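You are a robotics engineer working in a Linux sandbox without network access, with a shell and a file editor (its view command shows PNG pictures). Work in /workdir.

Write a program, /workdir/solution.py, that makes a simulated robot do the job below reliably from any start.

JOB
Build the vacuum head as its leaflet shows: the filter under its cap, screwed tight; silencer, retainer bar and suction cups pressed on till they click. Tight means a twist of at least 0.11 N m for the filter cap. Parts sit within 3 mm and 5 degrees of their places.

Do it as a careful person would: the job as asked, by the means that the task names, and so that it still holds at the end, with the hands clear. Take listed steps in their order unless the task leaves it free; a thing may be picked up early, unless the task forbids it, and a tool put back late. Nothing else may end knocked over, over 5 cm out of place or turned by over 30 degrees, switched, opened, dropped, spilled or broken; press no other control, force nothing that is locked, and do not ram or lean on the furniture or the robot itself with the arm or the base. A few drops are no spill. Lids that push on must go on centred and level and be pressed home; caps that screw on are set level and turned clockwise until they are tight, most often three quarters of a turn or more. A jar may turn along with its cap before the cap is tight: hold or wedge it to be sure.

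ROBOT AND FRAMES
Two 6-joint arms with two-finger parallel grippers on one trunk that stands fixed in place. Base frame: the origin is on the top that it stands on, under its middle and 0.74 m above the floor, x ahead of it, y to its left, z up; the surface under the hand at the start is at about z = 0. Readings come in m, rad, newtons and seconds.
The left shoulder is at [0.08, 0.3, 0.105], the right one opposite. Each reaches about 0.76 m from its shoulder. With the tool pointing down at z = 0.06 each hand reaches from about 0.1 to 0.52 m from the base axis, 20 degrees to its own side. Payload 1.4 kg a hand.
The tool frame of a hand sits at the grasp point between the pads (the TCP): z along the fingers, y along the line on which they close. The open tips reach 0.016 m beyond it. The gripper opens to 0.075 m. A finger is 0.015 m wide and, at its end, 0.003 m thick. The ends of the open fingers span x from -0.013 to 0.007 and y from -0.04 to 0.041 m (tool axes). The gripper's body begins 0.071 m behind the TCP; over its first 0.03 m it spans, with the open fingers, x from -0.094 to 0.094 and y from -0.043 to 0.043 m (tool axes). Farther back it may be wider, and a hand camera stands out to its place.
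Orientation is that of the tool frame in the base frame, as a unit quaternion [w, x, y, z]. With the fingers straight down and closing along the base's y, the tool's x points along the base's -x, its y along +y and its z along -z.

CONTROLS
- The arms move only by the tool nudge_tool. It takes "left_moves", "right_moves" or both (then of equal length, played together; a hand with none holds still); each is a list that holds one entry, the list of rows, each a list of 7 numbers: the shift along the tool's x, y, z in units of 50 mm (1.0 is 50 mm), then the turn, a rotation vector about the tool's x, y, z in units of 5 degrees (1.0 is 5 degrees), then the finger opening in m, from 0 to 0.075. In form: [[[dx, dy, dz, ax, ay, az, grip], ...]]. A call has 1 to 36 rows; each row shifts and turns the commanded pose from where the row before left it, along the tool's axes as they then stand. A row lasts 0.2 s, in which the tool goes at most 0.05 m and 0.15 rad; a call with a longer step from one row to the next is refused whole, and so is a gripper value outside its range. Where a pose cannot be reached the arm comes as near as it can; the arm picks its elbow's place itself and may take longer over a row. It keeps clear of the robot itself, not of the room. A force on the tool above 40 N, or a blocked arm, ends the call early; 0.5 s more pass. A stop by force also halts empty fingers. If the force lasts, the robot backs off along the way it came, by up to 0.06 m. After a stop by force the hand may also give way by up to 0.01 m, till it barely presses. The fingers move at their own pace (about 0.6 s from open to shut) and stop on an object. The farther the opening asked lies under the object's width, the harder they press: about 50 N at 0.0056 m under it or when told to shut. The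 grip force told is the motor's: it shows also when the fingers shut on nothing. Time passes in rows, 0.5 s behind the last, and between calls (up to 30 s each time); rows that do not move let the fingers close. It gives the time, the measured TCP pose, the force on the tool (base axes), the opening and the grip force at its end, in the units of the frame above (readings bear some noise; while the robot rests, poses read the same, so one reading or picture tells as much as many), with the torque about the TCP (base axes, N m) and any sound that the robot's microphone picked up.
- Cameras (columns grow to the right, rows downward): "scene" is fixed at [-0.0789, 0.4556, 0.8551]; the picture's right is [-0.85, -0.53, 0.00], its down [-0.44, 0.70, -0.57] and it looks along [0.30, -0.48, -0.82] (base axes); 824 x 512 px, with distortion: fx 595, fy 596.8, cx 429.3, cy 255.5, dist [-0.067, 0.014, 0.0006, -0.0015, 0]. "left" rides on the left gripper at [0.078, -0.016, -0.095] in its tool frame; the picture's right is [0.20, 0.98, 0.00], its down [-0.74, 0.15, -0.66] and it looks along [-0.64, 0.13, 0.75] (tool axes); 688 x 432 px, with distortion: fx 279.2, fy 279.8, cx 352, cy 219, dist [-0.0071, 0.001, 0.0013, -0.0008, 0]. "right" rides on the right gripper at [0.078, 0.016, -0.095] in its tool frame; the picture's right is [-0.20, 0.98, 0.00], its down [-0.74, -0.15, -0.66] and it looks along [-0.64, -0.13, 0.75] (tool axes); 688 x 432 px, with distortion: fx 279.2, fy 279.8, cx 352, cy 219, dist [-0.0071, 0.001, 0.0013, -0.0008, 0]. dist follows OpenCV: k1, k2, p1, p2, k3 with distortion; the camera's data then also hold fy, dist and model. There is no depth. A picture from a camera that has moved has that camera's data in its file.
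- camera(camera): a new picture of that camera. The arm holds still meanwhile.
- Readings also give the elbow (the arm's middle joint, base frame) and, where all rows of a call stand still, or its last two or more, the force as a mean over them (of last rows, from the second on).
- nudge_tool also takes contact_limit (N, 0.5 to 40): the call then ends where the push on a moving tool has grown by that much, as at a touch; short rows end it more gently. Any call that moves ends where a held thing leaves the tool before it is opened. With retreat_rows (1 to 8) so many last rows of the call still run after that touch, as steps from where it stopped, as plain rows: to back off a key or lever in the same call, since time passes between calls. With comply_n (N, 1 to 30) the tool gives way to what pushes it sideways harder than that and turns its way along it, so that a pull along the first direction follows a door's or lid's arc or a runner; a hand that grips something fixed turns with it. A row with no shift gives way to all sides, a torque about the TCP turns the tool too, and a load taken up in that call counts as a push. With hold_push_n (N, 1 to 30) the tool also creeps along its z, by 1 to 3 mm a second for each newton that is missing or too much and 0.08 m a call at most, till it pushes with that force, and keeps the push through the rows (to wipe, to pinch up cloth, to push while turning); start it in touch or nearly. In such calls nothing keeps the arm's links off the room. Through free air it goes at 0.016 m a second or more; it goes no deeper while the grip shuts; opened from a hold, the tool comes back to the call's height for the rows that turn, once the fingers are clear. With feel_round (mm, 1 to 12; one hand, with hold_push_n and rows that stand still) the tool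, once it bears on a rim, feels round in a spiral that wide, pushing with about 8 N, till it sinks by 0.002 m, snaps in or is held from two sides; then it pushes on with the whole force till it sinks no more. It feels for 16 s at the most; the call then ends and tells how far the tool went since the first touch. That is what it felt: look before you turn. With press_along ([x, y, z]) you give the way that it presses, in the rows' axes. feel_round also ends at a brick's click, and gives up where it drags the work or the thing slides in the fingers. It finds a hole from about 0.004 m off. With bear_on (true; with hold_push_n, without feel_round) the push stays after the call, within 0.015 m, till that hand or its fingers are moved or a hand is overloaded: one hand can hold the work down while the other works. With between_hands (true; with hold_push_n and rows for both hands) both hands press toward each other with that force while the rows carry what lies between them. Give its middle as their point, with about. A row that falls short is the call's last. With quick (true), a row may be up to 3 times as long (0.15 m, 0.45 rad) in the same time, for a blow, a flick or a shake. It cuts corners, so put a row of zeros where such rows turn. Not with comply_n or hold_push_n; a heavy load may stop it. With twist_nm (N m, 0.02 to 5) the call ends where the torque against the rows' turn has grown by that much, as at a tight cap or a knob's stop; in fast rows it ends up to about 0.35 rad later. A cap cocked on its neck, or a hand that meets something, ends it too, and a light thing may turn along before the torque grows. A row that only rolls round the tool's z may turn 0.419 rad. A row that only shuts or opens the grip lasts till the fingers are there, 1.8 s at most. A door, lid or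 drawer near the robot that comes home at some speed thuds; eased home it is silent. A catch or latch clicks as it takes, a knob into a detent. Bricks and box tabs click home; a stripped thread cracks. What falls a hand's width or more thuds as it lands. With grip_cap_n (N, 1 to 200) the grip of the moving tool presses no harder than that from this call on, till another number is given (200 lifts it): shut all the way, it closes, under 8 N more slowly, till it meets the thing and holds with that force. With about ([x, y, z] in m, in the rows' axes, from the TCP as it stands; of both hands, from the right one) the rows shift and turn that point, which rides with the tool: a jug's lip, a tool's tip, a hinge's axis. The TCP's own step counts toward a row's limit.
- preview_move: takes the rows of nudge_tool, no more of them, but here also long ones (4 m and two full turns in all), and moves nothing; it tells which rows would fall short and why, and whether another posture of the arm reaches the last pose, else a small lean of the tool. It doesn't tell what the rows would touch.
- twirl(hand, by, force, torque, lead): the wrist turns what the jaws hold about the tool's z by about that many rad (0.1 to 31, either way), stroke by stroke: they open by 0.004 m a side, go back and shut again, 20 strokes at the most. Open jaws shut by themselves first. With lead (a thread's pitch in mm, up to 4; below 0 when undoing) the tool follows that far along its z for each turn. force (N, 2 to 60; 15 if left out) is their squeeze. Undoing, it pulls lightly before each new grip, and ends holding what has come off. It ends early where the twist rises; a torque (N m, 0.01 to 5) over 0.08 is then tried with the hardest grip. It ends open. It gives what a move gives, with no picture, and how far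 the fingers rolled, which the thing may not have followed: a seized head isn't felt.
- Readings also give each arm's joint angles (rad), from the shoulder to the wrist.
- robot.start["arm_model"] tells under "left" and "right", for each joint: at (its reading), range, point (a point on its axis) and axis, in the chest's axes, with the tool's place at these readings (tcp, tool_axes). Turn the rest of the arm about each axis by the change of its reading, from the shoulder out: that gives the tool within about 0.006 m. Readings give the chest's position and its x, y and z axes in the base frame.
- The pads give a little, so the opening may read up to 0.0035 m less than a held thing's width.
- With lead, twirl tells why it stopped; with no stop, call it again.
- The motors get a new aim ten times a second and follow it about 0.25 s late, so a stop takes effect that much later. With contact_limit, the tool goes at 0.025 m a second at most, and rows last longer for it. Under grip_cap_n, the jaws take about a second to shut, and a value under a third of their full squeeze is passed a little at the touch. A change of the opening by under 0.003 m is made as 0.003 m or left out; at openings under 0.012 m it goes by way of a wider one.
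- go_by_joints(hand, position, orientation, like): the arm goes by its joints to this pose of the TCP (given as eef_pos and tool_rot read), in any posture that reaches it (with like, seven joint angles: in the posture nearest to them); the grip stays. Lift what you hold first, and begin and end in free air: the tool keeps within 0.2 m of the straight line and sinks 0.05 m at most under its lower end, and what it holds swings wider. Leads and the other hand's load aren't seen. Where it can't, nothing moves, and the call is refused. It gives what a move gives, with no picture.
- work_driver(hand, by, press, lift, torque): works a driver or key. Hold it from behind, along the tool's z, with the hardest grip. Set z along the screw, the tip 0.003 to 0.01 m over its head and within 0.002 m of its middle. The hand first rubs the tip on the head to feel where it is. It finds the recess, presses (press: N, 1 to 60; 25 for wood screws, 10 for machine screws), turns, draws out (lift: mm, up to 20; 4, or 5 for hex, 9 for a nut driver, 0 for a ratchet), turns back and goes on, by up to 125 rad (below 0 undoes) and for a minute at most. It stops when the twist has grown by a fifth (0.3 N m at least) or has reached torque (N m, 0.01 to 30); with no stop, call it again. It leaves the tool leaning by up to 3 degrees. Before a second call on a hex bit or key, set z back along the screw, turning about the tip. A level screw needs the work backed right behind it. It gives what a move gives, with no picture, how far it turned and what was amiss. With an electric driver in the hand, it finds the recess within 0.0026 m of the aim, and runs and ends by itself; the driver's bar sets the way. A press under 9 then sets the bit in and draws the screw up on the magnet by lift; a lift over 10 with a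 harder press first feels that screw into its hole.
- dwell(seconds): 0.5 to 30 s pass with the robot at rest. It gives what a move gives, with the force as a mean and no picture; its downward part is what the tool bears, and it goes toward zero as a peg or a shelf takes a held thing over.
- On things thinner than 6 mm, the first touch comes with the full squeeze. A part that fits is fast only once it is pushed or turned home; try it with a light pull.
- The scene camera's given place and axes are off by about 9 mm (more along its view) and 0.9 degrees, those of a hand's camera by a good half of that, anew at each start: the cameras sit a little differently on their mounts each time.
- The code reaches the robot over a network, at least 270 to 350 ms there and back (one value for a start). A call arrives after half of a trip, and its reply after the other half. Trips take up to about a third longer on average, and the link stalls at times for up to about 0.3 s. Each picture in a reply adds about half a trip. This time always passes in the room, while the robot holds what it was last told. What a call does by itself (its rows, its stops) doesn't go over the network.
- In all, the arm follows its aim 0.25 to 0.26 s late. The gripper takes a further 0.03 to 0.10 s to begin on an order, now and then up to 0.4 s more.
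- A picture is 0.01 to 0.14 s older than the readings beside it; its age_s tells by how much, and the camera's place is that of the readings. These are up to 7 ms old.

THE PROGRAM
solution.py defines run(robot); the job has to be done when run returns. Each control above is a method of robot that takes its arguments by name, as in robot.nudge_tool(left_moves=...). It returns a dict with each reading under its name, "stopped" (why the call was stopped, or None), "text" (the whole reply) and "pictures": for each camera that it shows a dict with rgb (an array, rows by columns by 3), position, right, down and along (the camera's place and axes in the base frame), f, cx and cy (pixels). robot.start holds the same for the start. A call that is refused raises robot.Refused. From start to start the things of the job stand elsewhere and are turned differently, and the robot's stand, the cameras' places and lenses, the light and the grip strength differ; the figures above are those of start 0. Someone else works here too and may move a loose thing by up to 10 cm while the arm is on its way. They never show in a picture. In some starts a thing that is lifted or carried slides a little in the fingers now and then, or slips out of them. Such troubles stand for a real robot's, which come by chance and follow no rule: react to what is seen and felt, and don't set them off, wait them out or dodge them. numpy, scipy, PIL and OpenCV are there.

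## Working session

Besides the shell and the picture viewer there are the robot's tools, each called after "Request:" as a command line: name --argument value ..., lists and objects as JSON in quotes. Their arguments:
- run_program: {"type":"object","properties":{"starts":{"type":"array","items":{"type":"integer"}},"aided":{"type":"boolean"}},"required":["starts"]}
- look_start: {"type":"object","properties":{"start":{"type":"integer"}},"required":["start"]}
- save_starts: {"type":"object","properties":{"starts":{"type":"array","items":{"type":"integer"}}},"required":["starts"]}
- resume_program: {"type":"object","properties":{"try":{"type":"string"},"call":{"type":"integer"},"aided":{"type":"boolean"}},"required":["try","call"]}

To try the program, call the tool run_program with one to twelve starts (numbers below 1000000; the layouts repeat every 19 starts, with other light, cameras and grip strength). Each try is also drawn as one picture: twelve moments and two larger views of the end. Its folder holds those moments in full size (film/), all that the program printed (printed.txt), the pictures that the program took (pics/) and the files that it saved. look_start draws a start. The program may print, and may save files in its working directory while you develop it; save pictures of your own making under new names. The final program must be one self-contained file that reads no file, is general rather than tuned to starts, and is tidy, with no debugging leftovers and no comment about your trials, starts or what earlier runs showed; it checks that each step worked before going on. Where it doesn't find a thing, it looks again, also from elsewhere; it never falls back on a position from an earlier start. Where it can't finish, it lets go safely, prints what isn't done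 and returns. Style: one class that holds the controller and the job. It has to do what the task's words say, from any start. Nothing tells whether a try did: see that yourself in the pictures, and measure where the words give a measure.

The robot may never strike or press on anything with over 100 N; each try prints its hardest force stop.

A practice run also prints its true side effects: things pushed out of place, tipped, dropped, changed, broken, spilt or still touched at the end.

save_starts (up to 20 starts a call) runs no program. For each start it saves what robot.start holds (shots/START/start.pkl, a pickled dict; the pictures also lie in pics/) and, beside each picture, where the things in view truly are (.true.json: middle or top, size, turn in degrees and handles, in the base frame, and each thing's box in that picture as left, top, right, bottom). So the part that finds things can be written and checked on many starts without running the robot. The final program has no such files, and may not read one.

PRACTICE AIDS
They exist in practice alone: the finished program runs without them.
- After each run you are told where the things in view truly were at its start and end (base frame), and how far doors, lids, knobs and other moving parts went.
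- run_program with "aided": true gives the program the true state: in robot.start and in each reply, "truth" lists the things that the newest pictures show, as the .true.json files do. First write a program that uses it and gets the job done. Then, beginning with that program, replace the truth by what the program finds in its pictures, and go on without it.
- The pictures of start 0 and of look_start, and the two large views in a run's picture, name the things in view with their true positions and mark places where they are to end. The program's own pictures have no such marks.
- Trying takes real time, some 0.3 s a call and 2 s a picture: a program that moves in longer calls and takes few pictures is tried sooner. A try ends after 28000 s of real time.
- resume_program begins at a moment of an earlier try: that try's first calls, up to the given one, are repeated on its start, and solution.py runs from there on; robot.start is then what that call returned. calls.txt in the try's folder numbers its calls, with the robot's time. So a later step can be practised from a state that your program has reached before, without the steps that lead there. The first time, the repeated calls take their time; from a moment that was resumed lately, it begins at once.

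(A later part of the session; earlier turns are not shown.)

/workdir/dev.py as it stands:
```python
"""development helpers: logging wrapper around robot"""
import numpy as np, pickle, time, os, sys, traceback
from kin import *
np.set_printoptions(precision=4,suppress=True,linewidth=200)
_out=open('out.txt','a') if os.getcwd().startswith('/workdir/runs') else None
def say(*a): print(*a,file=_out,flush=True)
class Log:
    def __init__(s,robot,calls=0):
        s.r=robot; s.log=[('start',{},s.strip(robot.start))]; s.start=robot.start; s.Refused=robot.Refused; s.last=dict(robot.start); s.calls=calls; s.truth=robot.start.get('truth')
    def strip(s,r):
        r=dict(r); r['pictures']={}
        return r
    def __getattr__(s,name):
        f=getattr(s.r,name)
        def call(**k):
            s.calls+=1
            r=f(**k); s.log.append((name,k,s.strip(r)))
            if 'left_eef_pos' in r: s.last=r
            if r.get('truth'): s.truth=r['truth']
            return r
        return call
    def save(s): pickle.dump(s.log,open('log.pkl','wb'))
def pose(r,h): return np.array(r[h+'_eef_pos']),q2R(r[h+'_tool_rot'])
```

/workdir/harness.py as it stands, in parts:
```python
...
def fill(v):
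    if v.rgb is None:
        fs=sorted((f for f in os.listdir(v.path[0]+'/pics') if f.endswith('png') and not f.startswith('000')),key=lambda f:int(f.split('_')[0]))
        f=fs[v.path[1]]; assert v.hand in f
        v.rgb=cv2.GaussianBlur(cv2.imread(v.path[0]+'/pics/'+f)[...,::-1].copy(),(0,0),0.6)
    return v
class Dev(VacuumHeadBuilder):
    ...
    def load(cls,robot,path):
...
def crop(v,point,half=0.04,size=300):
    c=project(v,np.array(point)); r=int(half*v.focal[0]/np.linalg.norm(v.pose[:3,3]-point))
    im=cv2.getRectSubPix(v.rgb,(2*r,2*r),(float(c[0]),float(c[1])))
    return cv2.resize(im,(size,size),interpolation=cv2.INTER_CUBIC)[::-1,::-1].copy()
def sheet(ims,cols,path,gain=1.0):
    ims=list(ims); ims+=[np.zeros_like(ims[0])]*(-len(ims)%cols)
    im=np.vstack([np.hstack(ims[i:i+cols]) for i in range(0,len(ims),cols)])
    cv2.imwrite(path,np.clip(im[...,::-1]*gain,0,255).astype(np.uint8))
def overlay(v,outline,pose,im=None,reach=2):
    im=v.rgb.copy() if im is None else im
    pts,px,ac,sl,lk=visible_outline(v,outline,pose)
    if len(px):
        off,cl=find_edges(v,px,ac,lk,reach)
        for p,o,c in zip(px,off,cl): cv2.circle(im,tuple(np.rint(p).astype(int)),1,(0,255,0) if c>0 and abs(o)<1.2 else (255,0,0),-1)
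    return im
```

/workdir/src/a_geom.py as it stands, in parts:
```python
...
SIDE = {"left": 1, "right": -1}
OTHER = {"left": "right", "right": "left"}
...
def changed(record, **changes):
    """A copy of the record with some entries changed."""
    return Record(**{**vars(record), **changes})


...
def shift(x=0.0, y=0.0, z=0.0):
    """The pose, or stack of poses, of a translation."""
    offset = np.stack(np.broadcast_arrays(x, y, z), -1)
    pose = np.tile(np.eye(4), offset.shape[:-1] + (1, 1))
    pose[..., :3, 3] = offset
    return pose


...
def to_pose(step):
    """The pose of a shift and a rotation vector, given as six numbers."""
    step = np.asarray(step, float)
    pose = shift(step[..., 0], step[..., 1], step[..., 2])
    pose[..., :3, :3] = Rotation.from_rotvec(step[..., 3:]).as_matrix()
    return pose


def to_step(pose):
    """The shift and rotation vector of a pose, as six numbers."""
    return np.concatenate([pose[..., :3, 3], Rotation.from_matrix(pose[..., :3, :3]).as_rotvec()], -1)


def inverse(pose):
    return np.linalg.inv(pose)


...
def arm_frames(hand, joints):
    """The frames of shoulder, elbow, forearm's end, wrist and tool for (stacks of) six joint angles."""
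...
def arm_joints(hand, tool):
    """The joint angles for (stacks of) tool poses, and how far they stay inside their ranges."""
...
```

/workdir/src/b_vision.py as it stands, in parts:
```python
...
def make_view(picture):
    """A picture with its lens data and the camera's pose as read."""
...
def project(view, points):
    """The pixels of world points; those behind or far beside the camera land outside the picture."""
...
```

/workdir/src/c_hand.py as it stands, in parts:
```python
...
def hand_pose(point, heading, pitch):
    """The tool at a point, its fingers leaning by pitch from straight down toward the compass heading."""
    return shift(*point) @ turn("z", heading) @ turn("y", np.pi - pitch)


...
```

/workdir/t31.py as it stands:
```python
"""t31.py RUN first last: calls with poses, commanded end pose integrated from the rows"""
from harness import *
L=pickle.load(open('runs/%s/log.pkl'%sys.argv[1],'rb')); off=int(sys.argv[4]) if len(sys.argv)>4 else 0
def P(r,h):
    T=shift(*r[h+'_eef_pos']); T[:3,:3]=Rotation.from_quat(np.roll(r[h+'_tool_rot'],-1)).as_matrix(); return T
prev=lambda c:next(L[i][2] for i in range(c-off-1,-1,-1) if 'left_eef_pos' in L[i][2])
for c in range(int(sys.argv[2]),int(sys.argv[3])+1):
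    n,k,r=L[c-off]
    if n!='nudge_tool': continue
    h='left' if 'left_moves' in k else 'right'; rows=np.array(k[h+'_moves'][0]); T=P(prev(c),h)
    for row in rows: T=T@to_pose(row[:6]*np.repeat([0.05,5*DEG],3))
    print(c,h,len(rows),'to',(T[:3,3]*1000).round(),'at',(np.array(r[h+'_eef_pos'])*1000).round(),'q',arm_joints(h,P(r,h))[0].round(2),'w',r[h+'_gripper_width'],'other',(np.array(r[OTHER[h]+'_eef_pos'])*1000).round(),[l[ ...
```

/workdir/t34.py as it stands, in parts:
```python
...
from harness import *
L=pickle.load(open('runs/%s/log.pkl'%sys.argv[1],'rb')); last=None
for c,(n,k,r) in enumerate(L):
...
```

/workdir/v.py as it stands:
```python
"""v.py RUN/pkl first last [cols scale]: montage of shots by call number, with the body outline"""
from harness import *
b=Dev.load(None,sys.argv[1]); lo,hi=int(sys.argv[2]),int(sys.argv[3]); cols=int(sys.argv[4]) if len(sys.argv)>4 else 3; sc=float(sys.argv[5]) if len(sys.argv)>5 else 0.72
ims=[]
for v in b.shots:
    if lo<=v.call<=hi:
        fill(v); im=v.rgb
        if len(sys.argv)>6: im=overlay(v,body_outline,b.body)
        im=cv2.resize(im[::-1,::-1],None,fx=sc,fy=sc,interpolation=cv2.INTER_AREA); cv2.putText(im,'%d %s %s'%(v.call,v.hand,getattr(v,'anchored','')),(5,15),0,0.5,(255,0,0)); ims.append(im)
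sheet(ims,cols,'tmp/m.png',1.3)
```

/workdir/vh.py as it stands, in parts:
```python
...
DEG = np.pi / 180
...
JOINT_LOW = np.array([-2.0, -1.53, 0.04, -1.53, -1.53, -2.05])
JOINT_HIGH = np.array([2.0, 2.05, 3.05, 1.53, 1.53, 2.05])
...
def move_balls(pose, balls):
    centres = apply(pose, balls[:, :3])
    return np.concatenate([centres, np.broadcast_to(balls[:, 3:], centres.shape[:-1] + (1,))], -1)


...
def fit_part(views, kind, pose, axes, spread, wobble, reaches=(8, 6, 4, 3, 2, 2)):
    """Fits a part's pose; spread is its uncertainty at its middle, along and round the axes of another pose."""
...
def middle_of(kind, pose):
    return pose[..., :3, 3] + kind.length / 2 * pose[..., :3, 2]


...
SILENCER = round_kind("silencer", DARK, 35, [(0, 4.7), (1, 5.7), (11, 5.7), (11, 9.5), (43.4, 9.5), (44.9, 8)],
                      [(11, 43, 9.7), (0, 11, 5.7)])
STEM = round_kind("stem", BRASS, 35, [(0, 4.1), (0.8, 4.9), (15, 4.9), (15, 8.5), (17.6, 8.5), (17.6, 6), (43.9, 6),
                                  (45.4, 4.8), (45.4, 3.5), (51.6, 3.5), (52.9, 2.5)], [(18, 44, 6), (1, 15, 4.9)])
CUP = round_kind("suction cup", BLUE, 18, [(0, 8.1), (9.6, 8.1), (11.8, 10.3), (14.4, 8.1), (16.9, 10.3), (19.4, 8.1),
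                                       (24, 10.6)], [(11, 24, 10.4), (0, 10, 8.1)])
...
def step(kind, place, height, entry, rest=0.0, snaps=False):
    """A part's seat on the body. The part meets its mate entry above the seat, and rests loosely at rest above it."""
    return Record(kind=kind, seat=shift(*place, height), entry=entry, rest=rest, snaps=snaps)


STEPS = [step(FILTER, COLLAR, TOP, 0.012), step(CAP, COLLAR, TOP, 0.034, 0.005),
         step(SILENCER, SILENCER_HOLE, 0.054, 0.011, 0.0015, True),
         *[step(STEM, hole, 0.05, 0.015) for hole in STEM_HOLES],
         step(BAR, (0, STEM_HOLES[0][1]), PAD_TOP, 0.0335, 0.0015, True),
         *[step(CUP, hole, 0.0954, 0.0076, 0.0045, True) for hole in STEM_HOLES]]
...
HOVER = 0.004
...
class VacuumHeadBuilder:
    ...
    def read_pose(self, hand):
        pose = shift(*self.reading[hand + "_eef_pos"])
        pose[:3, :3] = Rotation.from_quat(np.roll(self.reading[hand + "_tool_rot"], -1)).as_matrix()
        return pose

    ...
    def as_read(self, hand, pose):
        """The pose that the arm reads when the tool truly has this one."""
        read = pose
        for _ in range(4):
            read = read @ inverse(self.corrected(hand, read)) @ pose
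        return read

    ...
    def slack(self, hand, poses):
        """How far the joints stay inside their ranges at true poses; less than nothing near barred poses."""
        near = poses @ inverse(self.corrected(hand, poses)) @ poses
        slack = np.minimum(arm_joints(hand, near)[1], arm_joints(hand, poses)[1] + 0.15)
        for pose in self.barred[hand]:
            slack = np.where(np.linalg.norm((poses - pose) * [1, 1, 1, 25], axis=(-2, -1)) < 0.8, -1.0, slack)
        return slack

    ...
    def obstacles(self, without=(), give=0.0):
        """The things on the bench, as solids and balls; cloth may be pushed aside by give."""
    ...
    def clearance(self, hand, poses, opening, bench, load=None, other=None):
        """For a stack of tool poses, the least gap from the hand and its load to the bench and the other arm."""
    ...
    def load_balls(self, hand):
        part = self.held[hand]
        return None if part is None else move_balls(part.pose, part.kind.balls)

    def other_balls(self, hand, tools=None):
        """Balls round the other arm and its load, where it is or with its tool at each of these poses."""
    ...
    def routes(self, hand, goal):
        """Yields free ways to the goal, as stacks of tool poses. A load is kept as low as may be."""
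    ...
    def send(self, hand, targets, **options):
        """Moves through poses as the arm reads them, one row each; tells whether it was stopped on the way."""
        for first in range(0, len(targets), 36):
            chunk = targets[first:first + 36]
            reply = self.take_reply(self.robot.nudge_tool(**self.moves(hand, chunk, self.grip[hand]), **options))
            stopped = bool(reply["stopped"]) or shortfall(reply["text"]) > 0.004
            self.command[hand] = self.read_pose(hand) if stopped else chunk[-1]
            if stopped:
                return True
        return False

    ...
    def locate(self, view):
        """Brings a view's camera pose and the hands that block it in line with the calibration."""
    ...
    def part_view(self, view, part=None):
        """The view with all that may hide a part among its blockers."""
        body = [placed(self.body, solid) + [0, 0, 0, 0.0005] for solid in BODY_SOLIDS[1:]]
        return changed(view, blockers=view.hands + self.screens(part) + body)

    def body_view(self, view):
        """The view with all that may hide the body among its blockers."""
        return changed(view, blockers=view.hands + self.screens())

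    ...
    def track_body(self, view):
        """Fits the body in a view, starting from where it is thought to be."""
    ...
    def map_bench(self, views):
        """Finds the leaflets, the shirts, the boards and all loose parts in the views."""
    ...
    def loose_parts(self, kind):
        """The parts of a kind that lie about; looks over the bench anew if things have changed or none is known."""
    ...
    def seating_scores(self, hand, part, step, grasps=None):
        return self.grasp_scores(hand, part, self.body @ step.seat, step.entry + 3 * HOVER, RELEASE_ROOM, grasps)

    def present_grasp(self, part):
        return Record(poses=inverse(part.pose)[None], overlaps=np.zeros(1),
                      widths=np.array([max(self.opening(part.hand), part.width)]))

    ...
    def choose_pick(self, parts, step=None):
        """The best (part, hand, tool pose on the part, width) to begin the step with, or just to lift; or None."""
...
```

```bash
cd /workdir && export OMP_NUM_THREADS=1 OPENBLAS_NUM_THREADS=1; cat > t37.py <<'EOF'
from harness import *
L=pickle.load(open('runs/%s/log.pkl'%sys.argv[1],'rb')); h=sys.argv[2]; lo,hi=int(sys.argv[3]),int(sys.argv[4])
def P(r):
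    T=shift(*r[h+'_eef_pos']); T[:3,:3]=Rotation.from_quat(np.roll(r[h+'_tool_rot'],-1)).as_matrix(); return T
calls=[(c,np.array(k[h+'_moves'][0]),r) for c,(n,k,r) in enumerate(L) if n=='nudge_tool' and h+'_moves' in k and lo<=c<=hi]
for name,f in (('exact',lambda x:x),('r2',lambda x:x.round(2)),('r3',lambda x:x.round(3))):
    T=P(calls[0][2]); out=[]
    for c,rows,r in calls[1:]:
        for row in f(rows): T=T@to_pose(row[:6]*np.repeat([0.05,5*DEG],3))
        e=P(r)@inverse(T); out.append(np.r_[c,len(rows),(P(r)-T)[:3,3]*1000,to_step(e)[3:]*1000])
    out=np.array(out); print(name,'rms',np.sqrt((out[:,2:]**2).mean(0)).round(2))
    if name=='exact': print(out[::int(sys.argv[5])].round(1))
EOF
python3 t37.py 029_start8 left 1 135 3; python3 t37.py 029_start8 left 281 310 2
```

```text
exact rms [0.74 0.63 0.71 2.07 2.17 4.88]
[[  3.    2.    0.    0.   -0.1  -0.    0.    0. ]
 [ 11.   12.    0.   -0.7   1.5   2.9   0.3  -4. ]
 [ 20.   27.   -0.6  -0.5   0.4   1.1   3.2  -4.7]
 [ 29.   16.    0.5  -0.4   0.8   1.7   3.6  -3.9]
 [ 38.   23.    1.2   0.    0.7   2.5   4.7  -9.9]
 [106.   15.   -0.6  -0.3   0.3   4.9   2.3  -3.3]
 [115.   18.   -0.3  -0.6   0.9   0.    2.   -3.2]
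 [124.   20.    0.8  -0.2   0.6   1.   -1.   -2.3]]
r2 rms [1.73 1.78 1.84 5.72 5.1  4.83]
r3 rms [0.92 0.58 0.58 2.08 2.2  5.51]
exact rms [ 1.89  2.77  1.96 13.37  8.33  3.32]
[[282.    2.    0.6  -0.8  -0.7  -2.3  -5.3  -0.3]
 [284.    2.   -0.1  -0.7  -1.1  -1.5   5.4   0.6]
 [286.    2.    1.4  -0.5  -1.3  -1.2  -6.6  -4.8]
 [288.    2.   -0.4  -0.8  -1.8  -2.6   7.1   0.4]
 [290.    2.    1.8  -0.3  -1.5  -0.6  -4.4  -0.6]
 [292.    2.    0.2  -0.3  -2.4  -4.4   5.5  -2. ]
 [294.    2.    3.    1.1  -1.7  -3.9  -7.9   1.2]
 [296.    2.    0.6  -0.1  -1.7  -3.6   2.1   4.1]
 [298.    2.    3.5   1.6  -1.7  -4.5  -6.1   1.3]
 [300.    2.    0.7   0.4  -2.3  -4.4   3.9   5.6]
 [302.    2.    3.9   2.2  -2.2  -5.8  -4.5   5.2]
 [304.    2.    0.6   2.5  -2.8  -2.6   7.1   0.4]
 [306.    2.    4.    2.6  -2.1  -6.4  -6.7   1. ]
 [308.    2.    0.8   3.6  -3.1  -0.7   8.3   1.8]
 [310.    2.    4.4   2.3  -2.8  -7.   -7.    4.7]]
r2 rms [ 2.5   2.75  1.19 32.64 43.48  7.96]
r3 rms [ 1.87  2.78  2.12 12.53  7.93  3.35]
```

```bash
cd /workdir && awk '/=== step 11/,0' runs/029_start3/out.txt | cut -c1-230 | grep -v ' lag \|mount_part' | head -14; echo; awk '/=== step 1 /,/=== step 2/' runs/029_start6/out.txt | cut -c1-230 | grep -v ' lag \|mount_part\| watch\|lower\|^  SETB' | head -40; echo;  awk '/=== step 8 /,0' runs/029_start7/out.txt | cut -c1-200 | grep -v ' lag \|mount_part\| watch\|lower\|^  SETB' | grep -B6 -A6 'SETBACK' | head -40
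```

```text
=== step 11 suction cup call 1408
  #1408 t2563 cpu241 pick suction cup left T[-4  0 23] 0.0208 0.0120
    close left True w 14.5 of 20.8 N 14.3 err [ 1.3 -0.6 -0.9] tilt 30 h 23 q1.00/39
  #1418 t2589 cpu242 insert suction cup suction cup T[209 165 118]
    #1418 no travel left T[209 165 138]
    #1418 no travel left T[209 165 138]
    SETBACK the way is blocked
  SETBACK the way is blocked
  #1418 t2589 cpu243 insert suction cup suction cup T[209 165 118]
    #1418 no travel left T[209 165 138]
    #1418 no travel left T[209 165 138]
    SETBACK the way is blocked
  SETBACK the way is blocked
  #1418 t2589 cpu245 insert suction cup suction cup T[209 165 118]

=== step 1 filter cap call 146
  #146 t266 cpu68 pick filter cap right T[ 0 10  8] 0.0332 0.0120
    close right True w 32.7 of 33.2 N 19.0 err [ 0.2 -0.4 -1.1] tilt 105 h 8 q0.88/83
  #154 t283 cpu68 hand_over filter cap filter cap
    held 2 ['-', '-'] d [1.4 0.  0.4] ang 0.5 q0.86/138 at [ 41.2  45.5 113.5] true [ 41.2  45.1 113. ] tilt 83
    close left True w 32.7 of 33.2 N 20.5 err [-0.3 -0.  -0.6] tilt 15 h 32 q0.95/73
  #166 t305 cpu71 insert filter cap filter cap T[245  87  97]
    #168 no travel left T[245  87 143]
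    #168 no travel left T[245  87 143]
    SETBACK the way is blocked
  #168 t310 cpu73 insert filter cap filter cap T[245  87  97]
    #168 no travel left T[245  87 143]
    held 2 [True, True] d [3.9 0.1 3.2] ang 1.7 q0.91/123 at [-32.8  35.3 130.2] true [-34.  35. 130.] tilt 2
    lined 1 [True, True] q0.87/123 miss [-0.3  0.3  0.1] at [-36.2  31.  123.6] true [-37.  31. 123.] tilt 0
  seat offset 0.0052 q ['q0.92/165', 'q0.90/164', 'q0.88/164', 'q0.74/164', 'q0.49/153', 'q0.48/151', 'q0.36/146'] true [-36.   31.3  90. ] tilt 0
  #190 t352 cpu76 screw_on filter cap
    #193 no travel left T[247  87 141]
    #193 no travel left T[247  87 141]
    SETBACK the way is blocked
  seat offset 0.0069 q ['q1.00/81', 'q1.00/81', 'q1.00/81', 'q1.00/81', 'q0.68/81', 'q0.57/81', 'q0.49/81'] true [-36.   31.3  90. ] tilt 0
  #194 t361 cpu80 screw_on filter cap
    #227 !! [] stopped in row 11 (left hand): the torque grew by the amount asked; the commanded pose is now the measured one
    #231 !! [] stopped in row 3 (left hand): the torque grew by the amount asked; the commanded pose is now the measured one
  seat offset 0.0030 q ['q0.98/81', 'q0.98/81', 'q0.99/81', 'q0.46/81', 'q0.43/81', 'q0.30/81', 'q0.22/85'] true [-36.   31.3  86. ] tilt 0
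  seat offset 0.0019 q ['q1.00/81', 'q1.00/81', 'q1.00/81', 'q0.32/81', 'q0.33/81', 'q0.30/81', 'q0.26/85'] true [-36.   31.3  86. ] tilt 0
  #237 t504 cpu82 screw_on filter cap
    #244 !! [] stopped in row 2 (left hand): the torque grew by the amount asked; the commanded pose is now the measured one
    #248 !! [] stopped in row 2 (left hand): the torque grew by the amount asked; the commanded pose is now the measured one
  seat offset 0.0020 q ['q0.98/81', 'q0.98/81', 'q0.96/81', 'q0.48/81', 'q0.42/81', 'q0.33/81', 'q0.25/85'] true [-36.   31.3  86. ] tilt 0
=== step 2 silencer call 253

  #892 t1668 cpu159 push suction cup
    #897 !! ['heard: snap'] None
  seat offset 0.0001 q ['q0.79/108', 'q0.81/108'] true [-13.9 -30.6 108. ] tilt 2
=== step 10 suction cup call 902
  #902 t1682 cpu161 pick suction cup right T[ 0 -2 24] 0.0208 0.0120
    #910 !! [] stopped in row 5 (right hand): the force on the tool changed by as much as was asked; the commanded pose now lies on the row's line, as far along as the tool got
    SETBACK the fingers did not get hold of it
  #912 t1702 cpu161 survey
    #924 no travel left T[334  14 174]
    #933 no travel left T[304 269 171]
    #954 no travel right T[334 -14 174]
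    #961 PREVIEW T[ 310 -150  167] right hand would fall short: row 8 (row 8: joint 4 at its end (1 is at the shoulder); short by 0.008 m and 0.052 rad; no clear posture reaches the las
    #962 PREVIEW T[ 310 -150  167] right hand would fall short: row 18 (row 18: joint 4 at its end (1 is at the shoulder); short by 0.007 m and 0.052 rad; no clear posture reaches the l
    #964 !! ['right hand out of reach, approached as far as the arm can: row 7 (row 7: joint 4 at its end (1 is at the shoulder); short by 0.004 m and 0.017 rad)'] None
    #977 t1804 cpu168 find_body L19
      SETBACK the body is nowhere to be seen
    SETBACK the body is nowhere to be seen
  #977 t1804 cpu182 survey
    #1049 t1924 cpu183 find_body L22
    map 2 2 cup cup
  #1049 t1924 cpu206 pick suction cup right T[-2  0 24] 0.0208 0.0120
    close right True w 14.4 of 20.8 N 14.9 err [-0.9 -0.4 -0.8] tilt 15 h 24 q0.92/49
  #1057 t1963 cpu206 insert suction cup suction cup T[242 -87 119]
```

```bash
cd /workdir && export OMP_NUM_THREADS=1 OPENBLAS_NUM_THREADS=1; cat > t38.py <<'EOF'
from harness import *
L=pickle.load(open('runs/029_start7/log.pkl','rb'))
for c in range(904,915):
    n,k,r=L[c]
    if 'right_eef_pos' in r: print(c,n,r['right_eef_pos'],r['right_ft_force'],r.get('right_mean force'),r['right_gripper_width'],[(np.round(t['centre'],3).tolist(),t['tilt']) for t in r.get('truth') or [] if t['name']=='suction cup' and t['centre'][2]<0.06])
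EOF
python3 t38.py; python3 t31.py 029_start7 906 911;  python3 v.py 029_start7/end 903 909 1 1
```

```text
904 nudge_tool [0.2387, -0.0793, 0.1597] [-0.7, -0.5, -1.0] None 0.0274 [([0.302, -0.199, 0.012], 0), ([0.372, -0.41, 0.012], 0)]
905 nudge_tool [0.2388, -0.0798, 0.1605] [0.3, 1.0, 1.6] [0.07, 0.66, 0.41] 0.0324 [([0.302, -0.199, 0.012], 0), ([0.372, -0.41, 0.012], 0)]
907 nudge_tool [0.2987, -0.2163, 0.0611] [-0.2, -0.3, -0.1] None 0.0324 [([0.302, -0.199, 0.012], 0), ([0.372, -0.41, 0.012], 0)]
909 nudge_tool [0.2987, -0.2127, 0.044] [-0.8, -0.3, 0.2] None 0.0324 [([0.302, -0.199, 0.012], 0), ([0.372, -0.41, 0.012], 0)]
910 nudge_tool [0.2996, -0.2079, 0.0253] [-0.3, -1.8, 1.8] None 0.0324 [([0.302, -0.199, 0.012], 0), ([0.372, -0.41, 0.012], 0)]
911 nudge_tool [0.2996, -0.2079, 0.0254] [0.1, -1.6, 2.1] [-0.03, -1.37, 1.97] 0.0324 [([0.302, -0.199, 0.012], 0), ([0.372, -0.41, 0.012], 0)]
912 nudge_tool [0.2973, -0.2177, 0.063] [0.1, 0.4, -1.5] None 0.0324 [([0.302, -0.199, 0.012], 0), ([0.372, -0.41, 0.012], 0)]
914 nudge_tool [0.2142, -0.4156, 0.17] [-1.2, 0.0, -0.3] None 0.0324 [([0.302, -0.199, 0.012], 0), ([0.372, -0.41, 0.012], 0)]
907 right 13 to [ 298. -217.   63.] at [ 299. -216.   61.] q [ 0.34 -0.01  2.07  1.   -0.2  -0.86] w 0.0324 other [220. 416. 167.] []
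909 right 1 to [ 299. -211.   42.] at [ 299. -213.   44.] q [ 0.35  0.01  2.12  0.93 -0.2  -0.85] w 0.0324 other [220. 416. 167.] []
910 right 5 to [ 300. -208.   25.] at [ 300. -208.   25.] q [ 0.36  0.05  2.16  0.84 -0.2  -0.84] w 0.0324 other [220. 416. 167.] ['stopped in row 5 (right hand): the force on the tool changed by as much as was asked; the commanded pose now l']
911 right 2 to [ 300. -208.   25.] at [ 300. -208.   25.] q [ 0.36  0.05  2.16  0.84 -0.2  -0.84] w 0.0324 other [220. 416. 167.] []
```

View /workdir/tmp/m.png

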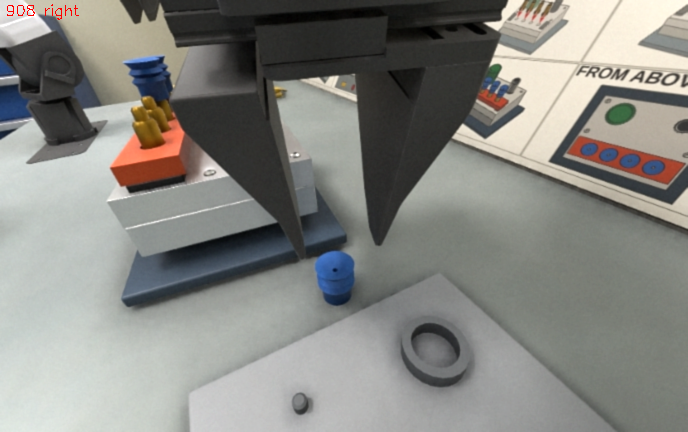

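```bash
cd /workdir && export OMP_NUM_THREADS=1 OPENBLAS_NUM_THREADS=1; cat > t39.py <<'EOF'
from harness import *
b=Dev.load(None,'029_start3/s11'); step=STEPS[11]
part,hand,G,w,room=b.choose_pick(b.loose_parts(CUP),step)
tool=shift(z=0.03)@part.pose@G; b.command[hand]=b.as_read(hand,tool); part.hand,part.pose,part.width=hand,inverse(G),w; b.held[hand]=part; b.reading[hand+'_gripper_width']=0.0145
b.command[OTHER[hand]]=hand_pose((0.22,0.42*SIDE[OTHER[hand]],0.17),0.4*SIDE[OTHER[hand]],10*DEG)
tools,scores=b.seating_scores(hand,part,step,b.present_grasp(part)); print(hand,scores.T.round(1)); T=tools[scores.argmax(),0]; goal=shift(z=step.entry+3*HOVER)@T
ends=np.array([b.tool(hand),goal]); q=arm_joints(hand,ends)[0]; print(q.round(2),b.slack(hand,ends),ends[:,:3,3])
J=np.linspace(*q,15); P=arm_frames(hand,J)[-1]
print(b.clearance(hand,P,0.0145,b.obstacles(),b.load_balls(hand),b.other_balls(hand))*1000,b.slack(hand,P),P[:,2,3])
print([len(w) for w in islice(b.routes(hand,goal),3)])
EOF
python3 t39.py; sed -n '/def arm_joints/,/^def true_tool/p' src/a_geom.py; grep -n 'FIXTURES' -A4 src/c_hand.py src/a_geom.py | head -20; grep -n 'def hand_pose' -A8 src/a_geom.py
```

```text
left [[-inf -inf -inf -inf -inf -inf -inf -inf -inf -inf -inf -inf -inf  3.8  3.  -inf -inf -inf -inf -inf -inf -inf -inf -inf]]
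[[-1.34  0.75  1.23  1.04 -0.5   1.83]
 [-1.38 -0.46  2.3   1.28 -0.52  1.61]] [0.1586 0.2863] [[ 0.2858 -0.145   0.0618]
 [ 0.2093  0.1653  0.1376]]
[ 31.0463  34.7348  18.277   15.4625   2.1274  -5.4351   0.2738  -6.9    -12.0939  -6.9682  -2.2411   5.3142   3.7388  12.2439  10.3708] [0.1586 0.1723 0.1859 0.1995 0.213  0.2264 0.2397 0.2528 0.2658 0.2787 0.2914 0.3038 0.3138 0.2999 0.2863] [0.0618 0.0787 0.0942 0.108  0.12   0.1303 0.1388 0.1454 0.15   0.1527 0.1535 0.1523 0.1492 0.1443 0.1376]
[]
def arm_joints(hand, tool):
    """The joint angles for (stacks of) tool poses, and how far they stay inside their ranges."""
    wrist = tool @ inverse(WRIST_TO_TCP)
    x, y, z = np.moveaxis(wrist[..., :3, 3] - np.multiply(SHOULDER, [1, SIDE[hand], 1]), -1, 0)
    swing = np.arctan2(y, x)
    axes = turn("z", -swing) @ wrist
    pitch = (np.arctan2(axes[..., 0, 2], axes[..., 2, 2]) + np.pi / 2) % (2 * np.pi) - np.pi / 2
    out, up = np.hypot(x, y) - SHOULDER_OFFSET - WRIST * np.sin(pitch), z - WRIST * np.cos(pitch)
    cosine = (out ** 2 + up ** 2 - UPPER_ARM ** 2 - FOREARM ** 2) / (2 * UPPER_ARM * FOREARM)
    bend = np.arccos(np.clip(cosine, -1, 1))
    lean = np.arctan2(out, up) - np.arctan2(FOREARM * np.sin(bend), UPPER_ARM + FOREARM * np.cos(bend))
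    joints = np.stack([swing, lean, bend + FOREARM_BEND, pitch - lean - bend - FOREARM_BEND,
                       -np.arcsin(np.clip(axes[..., 1, 2], -1, 1)),
                       np.arctan2(axes[..., 1, 0], axes[..., 1, 1])], -1)
    slack = np.minimum(joints - JOINT_LOW, JOINT_HIGH - joints).min(-1)
    return joints, np.minimum(np.minimum(slack, 3 * (0.95 - cosine)), 5 * (np.hypot(x, y) - 0.07))


def true_tool(hand, joints, errors):
src/c_hand.py:99:FIXTURES = np.vstack([beads((0.06, 0.3, 0.03), (0.06, 0.3, 0.12), 0.062, 0.04),
src/c_hand.py-100-                      beads((0.06, -0.3, 0.03), (0.06, -0.3, 0.12), 0.062, 0.04),
src/c_hand.py-101-                      beads((0.0, 0.0, 0.03), (0.0, 0.0, 0.3), 0.065, 0.06)])
src/c_hand.py-102-
```

```bash
cd /workdir && export OMP_NUM_THREADS=1 OPENBLAS_NUM_THREADS=1; grep -h ' close ' runs/029_start*/out.txt | awk '{print $NF}' | cut -d/ -f1 | sort | uniq -c | head -14 | tr '\n' ' '; grep -A2 'pick silencer' runs/029_start8/out.txt | cut -c1-140 | grep -v '^--' | tail -22; cat > t40.py <<'EOF'
from harness import *
b=Dev.load(None,'029_start7/s10'); e=Dev.load(None,'029_start7/end')
vs=[fill(v) for v in e.shots if 913<=v.call<=977]
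for v in vs: b.locate(v)
print([(v.hand[0],round(f.quality,2),f.count) for v in vs for f in [b.track_body(v)]])
ims=[cv2.resize(overlay(b.body_view(v),body_outline,b.body)[::-1,::-1],None,fx=.6,fy=.6,interpolation=cv2.INTER_AREA) for v in vs[:9]]
sheet(ims,3,'tmp/m.png',1.2)
EOF
python3 t40.py
```

```text
      1 q0.42       1 q0.50       1 q0.54       1 q0.56       1 q0.57       1 q0.60       1 q0.68       1 q0.70       1 q0.72       2 q0.74       1 q0.75       1 q0.77       1 q0.78       3 q0.79   #320 t611 cpu69 pick silencer right T[ 0 10 23] 0.0194 0.0120
    close right True w 18.6 of 19.4 N 29.8 err [ 0.8 -0.3  0.3] tilt 75 h 23 q0.96/82
  #330 t631 cpu69 insert silencer silencer T[403 -13  77]
  #714 t1345 cpu280 pick silencer left T[ 0 -1  7] 0.0194 0.0120
    SETBACK it is no longer there
  SETBACK it is no longer there
  #1026 t1940 cpu442 pick silencer right T[ 1  4 51] 0.0194 0.0120
    close right True w 21.1 of 19.4 N 30.2 err [ 0.4 -0.6 -1.3] tilt 15 h 51 q0.56/36
  #1034 t1989 cpu442 insert silencer silencer T[410 -12 105]
  #1136 t2151 cpu492 pick silencer right T[ 0 -3 30] 0.0194 0.0120
    SETBACK it is no longer there
  SETBACK it is no longer there
  #1212 t2293 cpu532 pick silencer left T[ 0  8 14] 0.0194 0.0120
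    #1220 !! [] stopped in row 5 (left hand): the force on the tool changed by as much as was asked; the commanded pose now lies on the row'
    SETBACK the fingers did not get hold of it
  #1358 t2554 cpu594 pick silencer right T[ 1 -3 30] 0.0194 0.0120
    SETBACK it is no longer there
  SETBACK it is no longer there
  #1434 t2698 cpu636 pick silencer left T[ 0 -1 36] 0.0194 0.0120
    #1442 !! [] stopped in row 3 (left hand): the force on the tool changed by as much as was asked; the commanded pose now lies on the row'
    SETBACK the fingers did not get hold of it
[('l', 0.0, 0), ('l', 0.0, 0), ('l', 0.0, 0), ('l', 1.0, 39), ('l', 0.9, 96), ('l', 0.79, 90), ('l', 0.0, 0), ('l', 0.0, 0), ('l', 0.0, 0), ('r', 0.97, 37), ('r', 0.0, 0), ('r', 0.98, 62), ('r', 0.9, 100), ('r', 0.96, 135), ('r', 1.0, 54), ('r', 0.96, 55), ('r', 0.93, 41), ('r', 0.93, 30), ('r', 0.94, 36)]
```

```bash
cd /workdir && export OMP_NUM_THREADS=1 OPENBLAS_NUM_THREADS=1; for f in runs/029_start*/out.txt runs/025*/out.txt; do awk -v f=$f '/ pick | hand_over | regrip /{w=$4" "$5" "$6} / close /{split($NF,a,"/"); q=substr(a[1],2)+0; if(q<0.8) print substr(f,6,11),w,$NF}' $f; done | tr '\n' ';'; cat > t41.py <<'EOF'
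from harness import *
import time
b=Dev.load(None,'029_start8/s2'); e=Dev.load(None,'029_start8/end')
_f=vh.best_fit
def bf(kind,starts,views):
    f=_f(kind,starts,views)
    if kind is SILENCER: print('   cand',(middle_of(kind,f.pose)*1000).round(),'tilt %.0f q%.2f/%d'%(np.degrees(np.arccos(f.pose[2,2])),f.quality,f.count),'low %.0f'%(move_balls(f.pose,kind.balls)[:,2].min()*1000),len(views))
    return f
vh.best_fit=bf
for lo,hi in ((348,414),(642,714),(962,1026)):
    vs=[fill(v) for v in e.shots if lo<=v.call<=hi]
    for v in vs: b.locate(v)
    b.map_bench(vs); print(lo,[(middle_of(p.kind,p.pose)*1000).round() for p in b.parts if p.kind is SILENCER])
    for v in vs: v.rgb=None
EOF
python3 t41.py; cat src/b_vision.py | sed -n '/^def find_edges/,/^def slide_onto/p'
```

```text
029_start10 hand_over silencer silencer q0.42/45;029_start10 pick stem left q0.75/102;029_start10 pick stem left q0.78/79;029_start10 pick stem left q0.79/94;029_start2/ pick filter right q0.72/87;029_start2/ pick silencer right q0.77/81;029_start2/ hand_over silencer silencer q0.68/57;029_start2/ hand_over suction cup q0.57/35;029_start4/ pick filter cap q0.74/80;029_start5/ hand_over silencer silencer q0.50/2;029_start5/ pick stem left q0.70/99;029_start6/ pick stem left q0.79/78;029_start6/ pick stem left q0.54/80;029_start7/ pick stem left q0.74/86;029_start8/ pick silencer right q0.56/36;029_start9/ pick filter cap q0.79/78;029_start9/ pick silencer right q0.60/81;025_start0/ pick silencer right q0.78/79;025_start1/ pick stem left q0.75/77;   cand [  88. -293.   15.] tilt 124 q0.45/418 low -4 6
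   cand [ 87. 285.   5.] tilt 89 q0.55/483 low -5 6
   cand [  79. -220.    3.] tilt 76 q0.44/296 low -9 4
   cand [ 323. -278.    3.] tilt 48 q0.64/252 low -15 7
   cand [ 89. 298.  21.] tilt 1 q0.41/446 low -1 6
348 [array([ 323., -278.,    3.])]
   cand [ 315. -284.   -2.] tilt 179 q0.71/187 low -24 7
   cand [  78. -293.    4.] tilt 92 q0.51/247 low -5 3
   cand [  79. -329.    7.] tilt 91 q0.51/238 low -2 3
   cand [ 88. 291.   6.] tilt 90 q0.55/404 low -3 5
   cand [ 315. -284.   -2.] tilt 179 q0.71/185 low -24 7
   cand [ 367. -479.    1.] tilt 72 q0.59/111 low -12 6
   cand [ 314. -480.    3.] tilt 91 q0.48/183 low -6 6
   cand [329. 525.   8.] tilt 56 q0.42/296 low -8 6
   cand [ 126. -211.   38.] tilt 140 q0.63/126 low 16 2
   cand [279. 525.   8.] tilt 84 q0.60/168 low -2 3
642 [array([ 126., -211.,   58.])]
   cand [  75. -292.    1.] tilt 78 q0.50/294 low -10 4
   cand [ 314. -289.    9.] tilt 117 q0.56/351 low -8 7
   cand [ 317. -155.   -6.] tilt 1 q0.93/183 low -28 7
   cand [ 314. -282.   -1.] tilt 0 q0.72/225 low -24 7
   cand [  83. -336.   11.] tilt 54 q0.54/199 low -6 3
962 [array([ 314., -282.,   -1.])]
def find_edges(view, pixels, across, looks, reach):
    """Seeks an edge along each normal; gives the offsets in pixels and the edges' clearness."""
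    steps = np.arange(-reach - 2, reach + 2.1, 0.5)
    line = pixels[:, None] + steps[:, None] * across[:, None]
    along = 0.8 * across[:, None, ::-1] * [1, -1]
    colours = np.maximum(sum(sample(view.rgb, line + k * along, cv2.INTER_CUBIC) for k in (-1, 0, 1)) / 3, 0)
    slope = np.linalg.norm(colours[:, 4:-2] - colours[:, 2:-4], axis=2)
    before, peak, after = slope[:, :-2], slope[:, 1:-1], slope[:, 2:]
    clear = contrast(colours[:, 1:-7], colours[:, 7:-1], looks[:, None]) * ((peak >= before) & (peak > after))
    offsets = steps[4:-4] + 0.25 * (after - before) / np.maximum(2 * peak - before - after, 1e-6)
    merit = clear * peak ** 0.3 * np.exp(-0.5 * (steps[4:-4] / reach) ** 2)
    best = np.arange(len(pixels)), merit.argmax(1)
    return np.clip(offsets[best], -reach, reach), np.where(clear[best] > 0.2, clear[best], 0.0)


def fit_outline(views, outline, guess, spread, reaches, start=None, wobble=1e-5):
    """Fits a thing's pose to its edges in the views.

    spread is the guess's uncertainty in the thing's axes and wobble that of each camera's place. The result has
    the pose, the information that the pictures gave on it, the share of the outline that was found (quality)
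    and the number of its points in view (count).
    """
    pose = guess if start is None else start
    prior = np.diag(np.r_[np.asarray(spread, float), 0.25, np.full(3 * len(views), wobble)] ** -2.0)
    drift = np.zeros(len(prior))
    result = changed(NO_FIT, pose=pose)
    for reach in reaches:
        found = []
        for k, view in enumerate(views):
            own = slice(7 + 3 * k, 10 + 3 * k)
            points, pixels, across, slopes, looks = visible_outline(view, outline, pose @ shift(*drift[own]))
            if len(points):
                rows = np.c_[slopes, np.cross(points, slopes), np.ones(len(points)),
                             np.zeros((len(points), 3 * len(views)))]
                rows[:, own] = slopes
                found.append((rows, *find_edges(view, pixels, across, looks, reach)))
        if not found:
            break
        rows, offsets, clear = (np.concatenate(column) for column in zip(*found))
        drift[:6], step = to_step(inverse(guess) @ pose), np.zeros(len(prior))
        for scale in np.geomspace(reach, max(0.4, reach / 6), 6):
            weights = clear / (1 + ((offsets - rows @ step) / scale) ** 2) ** 2 / max(0.7, reach / 3) ** 2
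            normal = rows.T @ (weights[:, None] * rows) + prior
            step = np.linalg.solve(normal, rows.T @ (weights * offsets) - prior @ drift)
        pose = pose @ to_pose(step[:6])
        drift[7:] += step[7:]
        near = np.abs(offsets - rows @ step) < 0.7 + 0.0002 * np.linalg.norm(rows[:, :3], axis=1)
        result = Record(pose=pose, count=len(rows), quality=float(np.mean(near & (clear > 0))),
                        information=np.linalg.inv(np.linalg.inv(normal)[:6, :6]) - prior[:6, :6])
    return result


def slide_onto_edges(view, outline, pose, reach):
```

```bash
cd /workdir && export OMP_NUM_THREADS=1 OPENBLAS_NUM_THREADS=1; cat > t42.py <<'EOF'
from harness import *
ims=[]
for k in (0,3,7):
    s=pickle.load(open('shots/%d/start.pkl'%k,'rb')); v=make_view(s['pictures']['scene'])
    X,Y=np.meshgrid(np.arange(0.75,-0.35,-0.003),np.arange(0.95,-0.95,-0.003),indexing='ij')
    px=project(v,np.dstack([X,Y,0*X])).astype(np.float32); im=cv2.remap(v.rgb,px[...,0],px[...,1],cv2.INTER_LINEAR)
    for x in np.arange(-0.2,0.7,0.2): cv2.line(im,(0,int((0.75-x)/0.003)),(700,int((0.75-x)/0.003)),(255,0,0)); cv2.putText(im,'%.1f'%x,(0,int((0.75-x)/0.003)),0,0.4,(255,255,0))
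    for y in np.arange(-0.8,0.9,0.2): cv2.line(im,(int((0.95-y)/0.003),0),(int((0.95-y)/0.003),400),(255,0,0)); cv2.putText(im,'%.1f'%y,(int((0.95-y)/0.003),360),0,0.4,(255,255,0))
    ims.append(im)
sheet(ims,2,'tmp/m.png',1.2); print(JOINT_LOW,JOINT_HIGH)
EOF
python3 t42.py
```

```text
[-2.   -1.53  0.04 -1.53 -1.53 -2.05] [2.   2.05 3.05 1.53 1.53 2.05]
```

View /workdir/tmp/m.png

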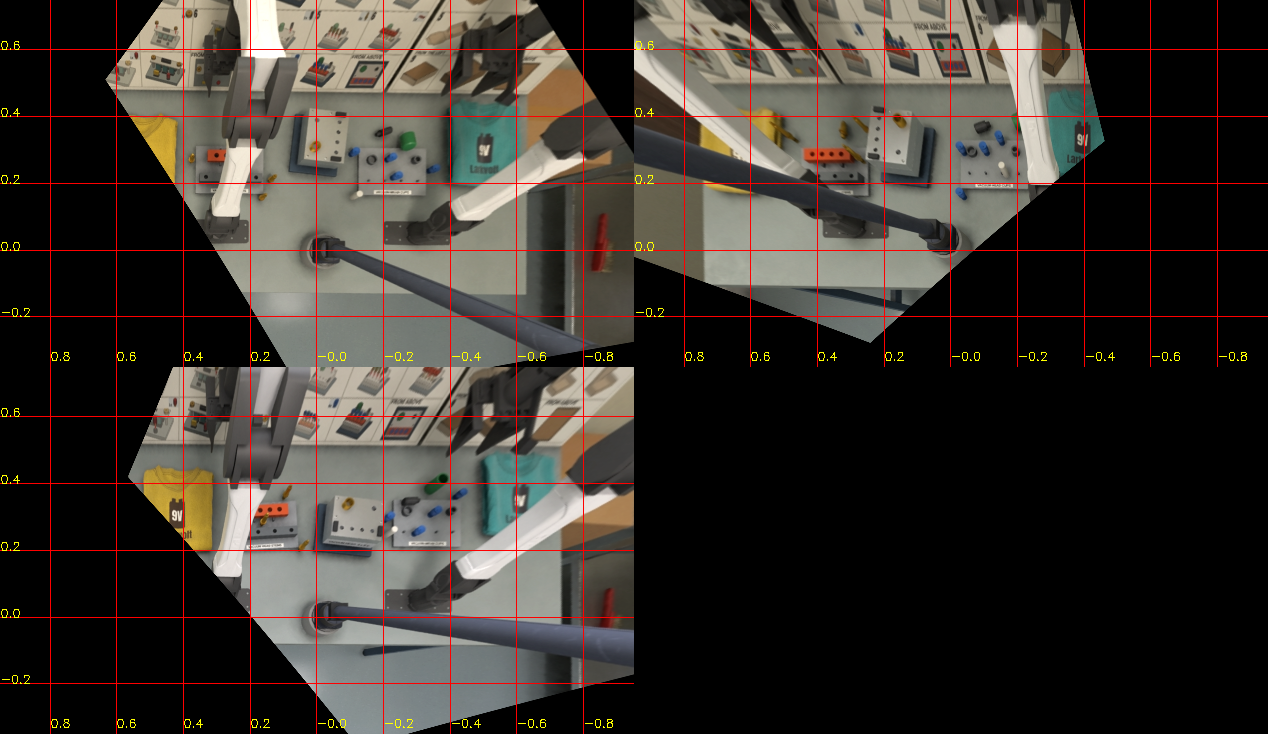

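```bash
cd /workdir && export OMP_NUM_THREADS=1 OPENBLAS_NUM_THREADS=1; grep -B1 -A8 'q0.54/80' runs/029_start6/out.txt | grep -v ' lag' | cut -c1-150;  grep -B1 -A4 'q0.60/81' runs/029_start9/out.txt | cut -c1-150; cat > t43.py <<'EOF'
from harness import *
import re
ims=[]
for run,tag,kind in (('029_start6','q0.54/80',STEM),('029_start9','q0.60/81',SILENCER)):
    L=open('runs/%s/out.txt'%run).read().split('\n'); i=[k for k,l in enumerate(L) if tag in l][0]; c=int(L[i-1].split()[0][1:]); k=[l for l in L[:i] if l.startswith('===')][-1].split()[2]
    b=Dev.load(None,'%s/s%s'%(run,k)); e=Dev.load(None,run+'/end'); v=fill([v for v in e.shots if v.call>c][0])
    p=min([p for p in b.parts if p.kind is kind],key=lambda p:np.linalg.norm(middle_of(kind,p.pose)-v.tool[:3,3])); pv=b.part_view(v,p)
    f=fit_part([pv],kind,p.pose,np.eye(4),[0.003,0.003,0.001,0.02,0.02,0.05],0.0001)
    for P in (p.pose,f.pose): ims.append(crop(changed(v,rgb=overlay(pv,kind.outline,P)),middle_of(kind,p.pose),0.045,320))
    print(f.quality,(middle_of(kind,f.pose)-middle_of(kind,p.pose))*1000)
sheet(ims,4,'tmp/m.png',1.3)
EOF
python3 t43.py
```

```text
  #389 t750 cpu99 pick stem left T[-2  0 39] 0.0120 0.0120
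    close left True w 10.8 of 12.0 N 29.4 err [-0.3 -0.1  0.2] tilt 15 h 39 q0.54/80
  #399 t772 cpu99 insert stem stem T[302   6  89]
    #402 t777 cpu99 watch right stem L3
    held 2 [True, True] d [ 3.8 -0.1 -1.2] ang 1.9 q0.22/109 at [ 39.3 -29.2 104.1] true [ 39.3 -28.3 104. ] tilt 1
    held 2 [True, True] d [ 0.7  0.1 -1. ] ang 0.7 q0.75/108 at [ 40.1 -31.3  94. ] true [ 41.1 -30.9  93. ] tilt 1
    lined 4 [True, True] q0.80/108 miss [ 0.4 -0.2 -0.3] at [ 42.4 -31.1  95.2] true [ 43.  -30.3  95. ] tilt 1
    #418 t797 cpu101 lower left 0.0187
  #268 t525 cpu67 pick silencer right T[  2 -11  22] 0.0449 0.0120
    close right True w 44.1 of 44.9 N 32.7 err [ 0.1 -1.1 -0.8] tilt 90 h 22 q0.60/81
  #276 t540 cpu67 hand_over silencer silencer
    held 2 ['-', '-'] d [ 1.2  0.5 -1.9] ang 0.2 q0.71/78 at [114.7  85.4 132.9] true [115.6  82.9 132. ] tilt 22
    close left True w 18.9 of 19.4 N 33.5 err [ 0.1  1.1 -1.4] tilt 15 h 35 q1.00/5
  #288 t563 cpu69 insert silencer silencer T[322 -16  89]
0.5375 [4.085  0.1402 0.6505]
0.6049382716049383 [0.3717 0.5388 0.4783]
```

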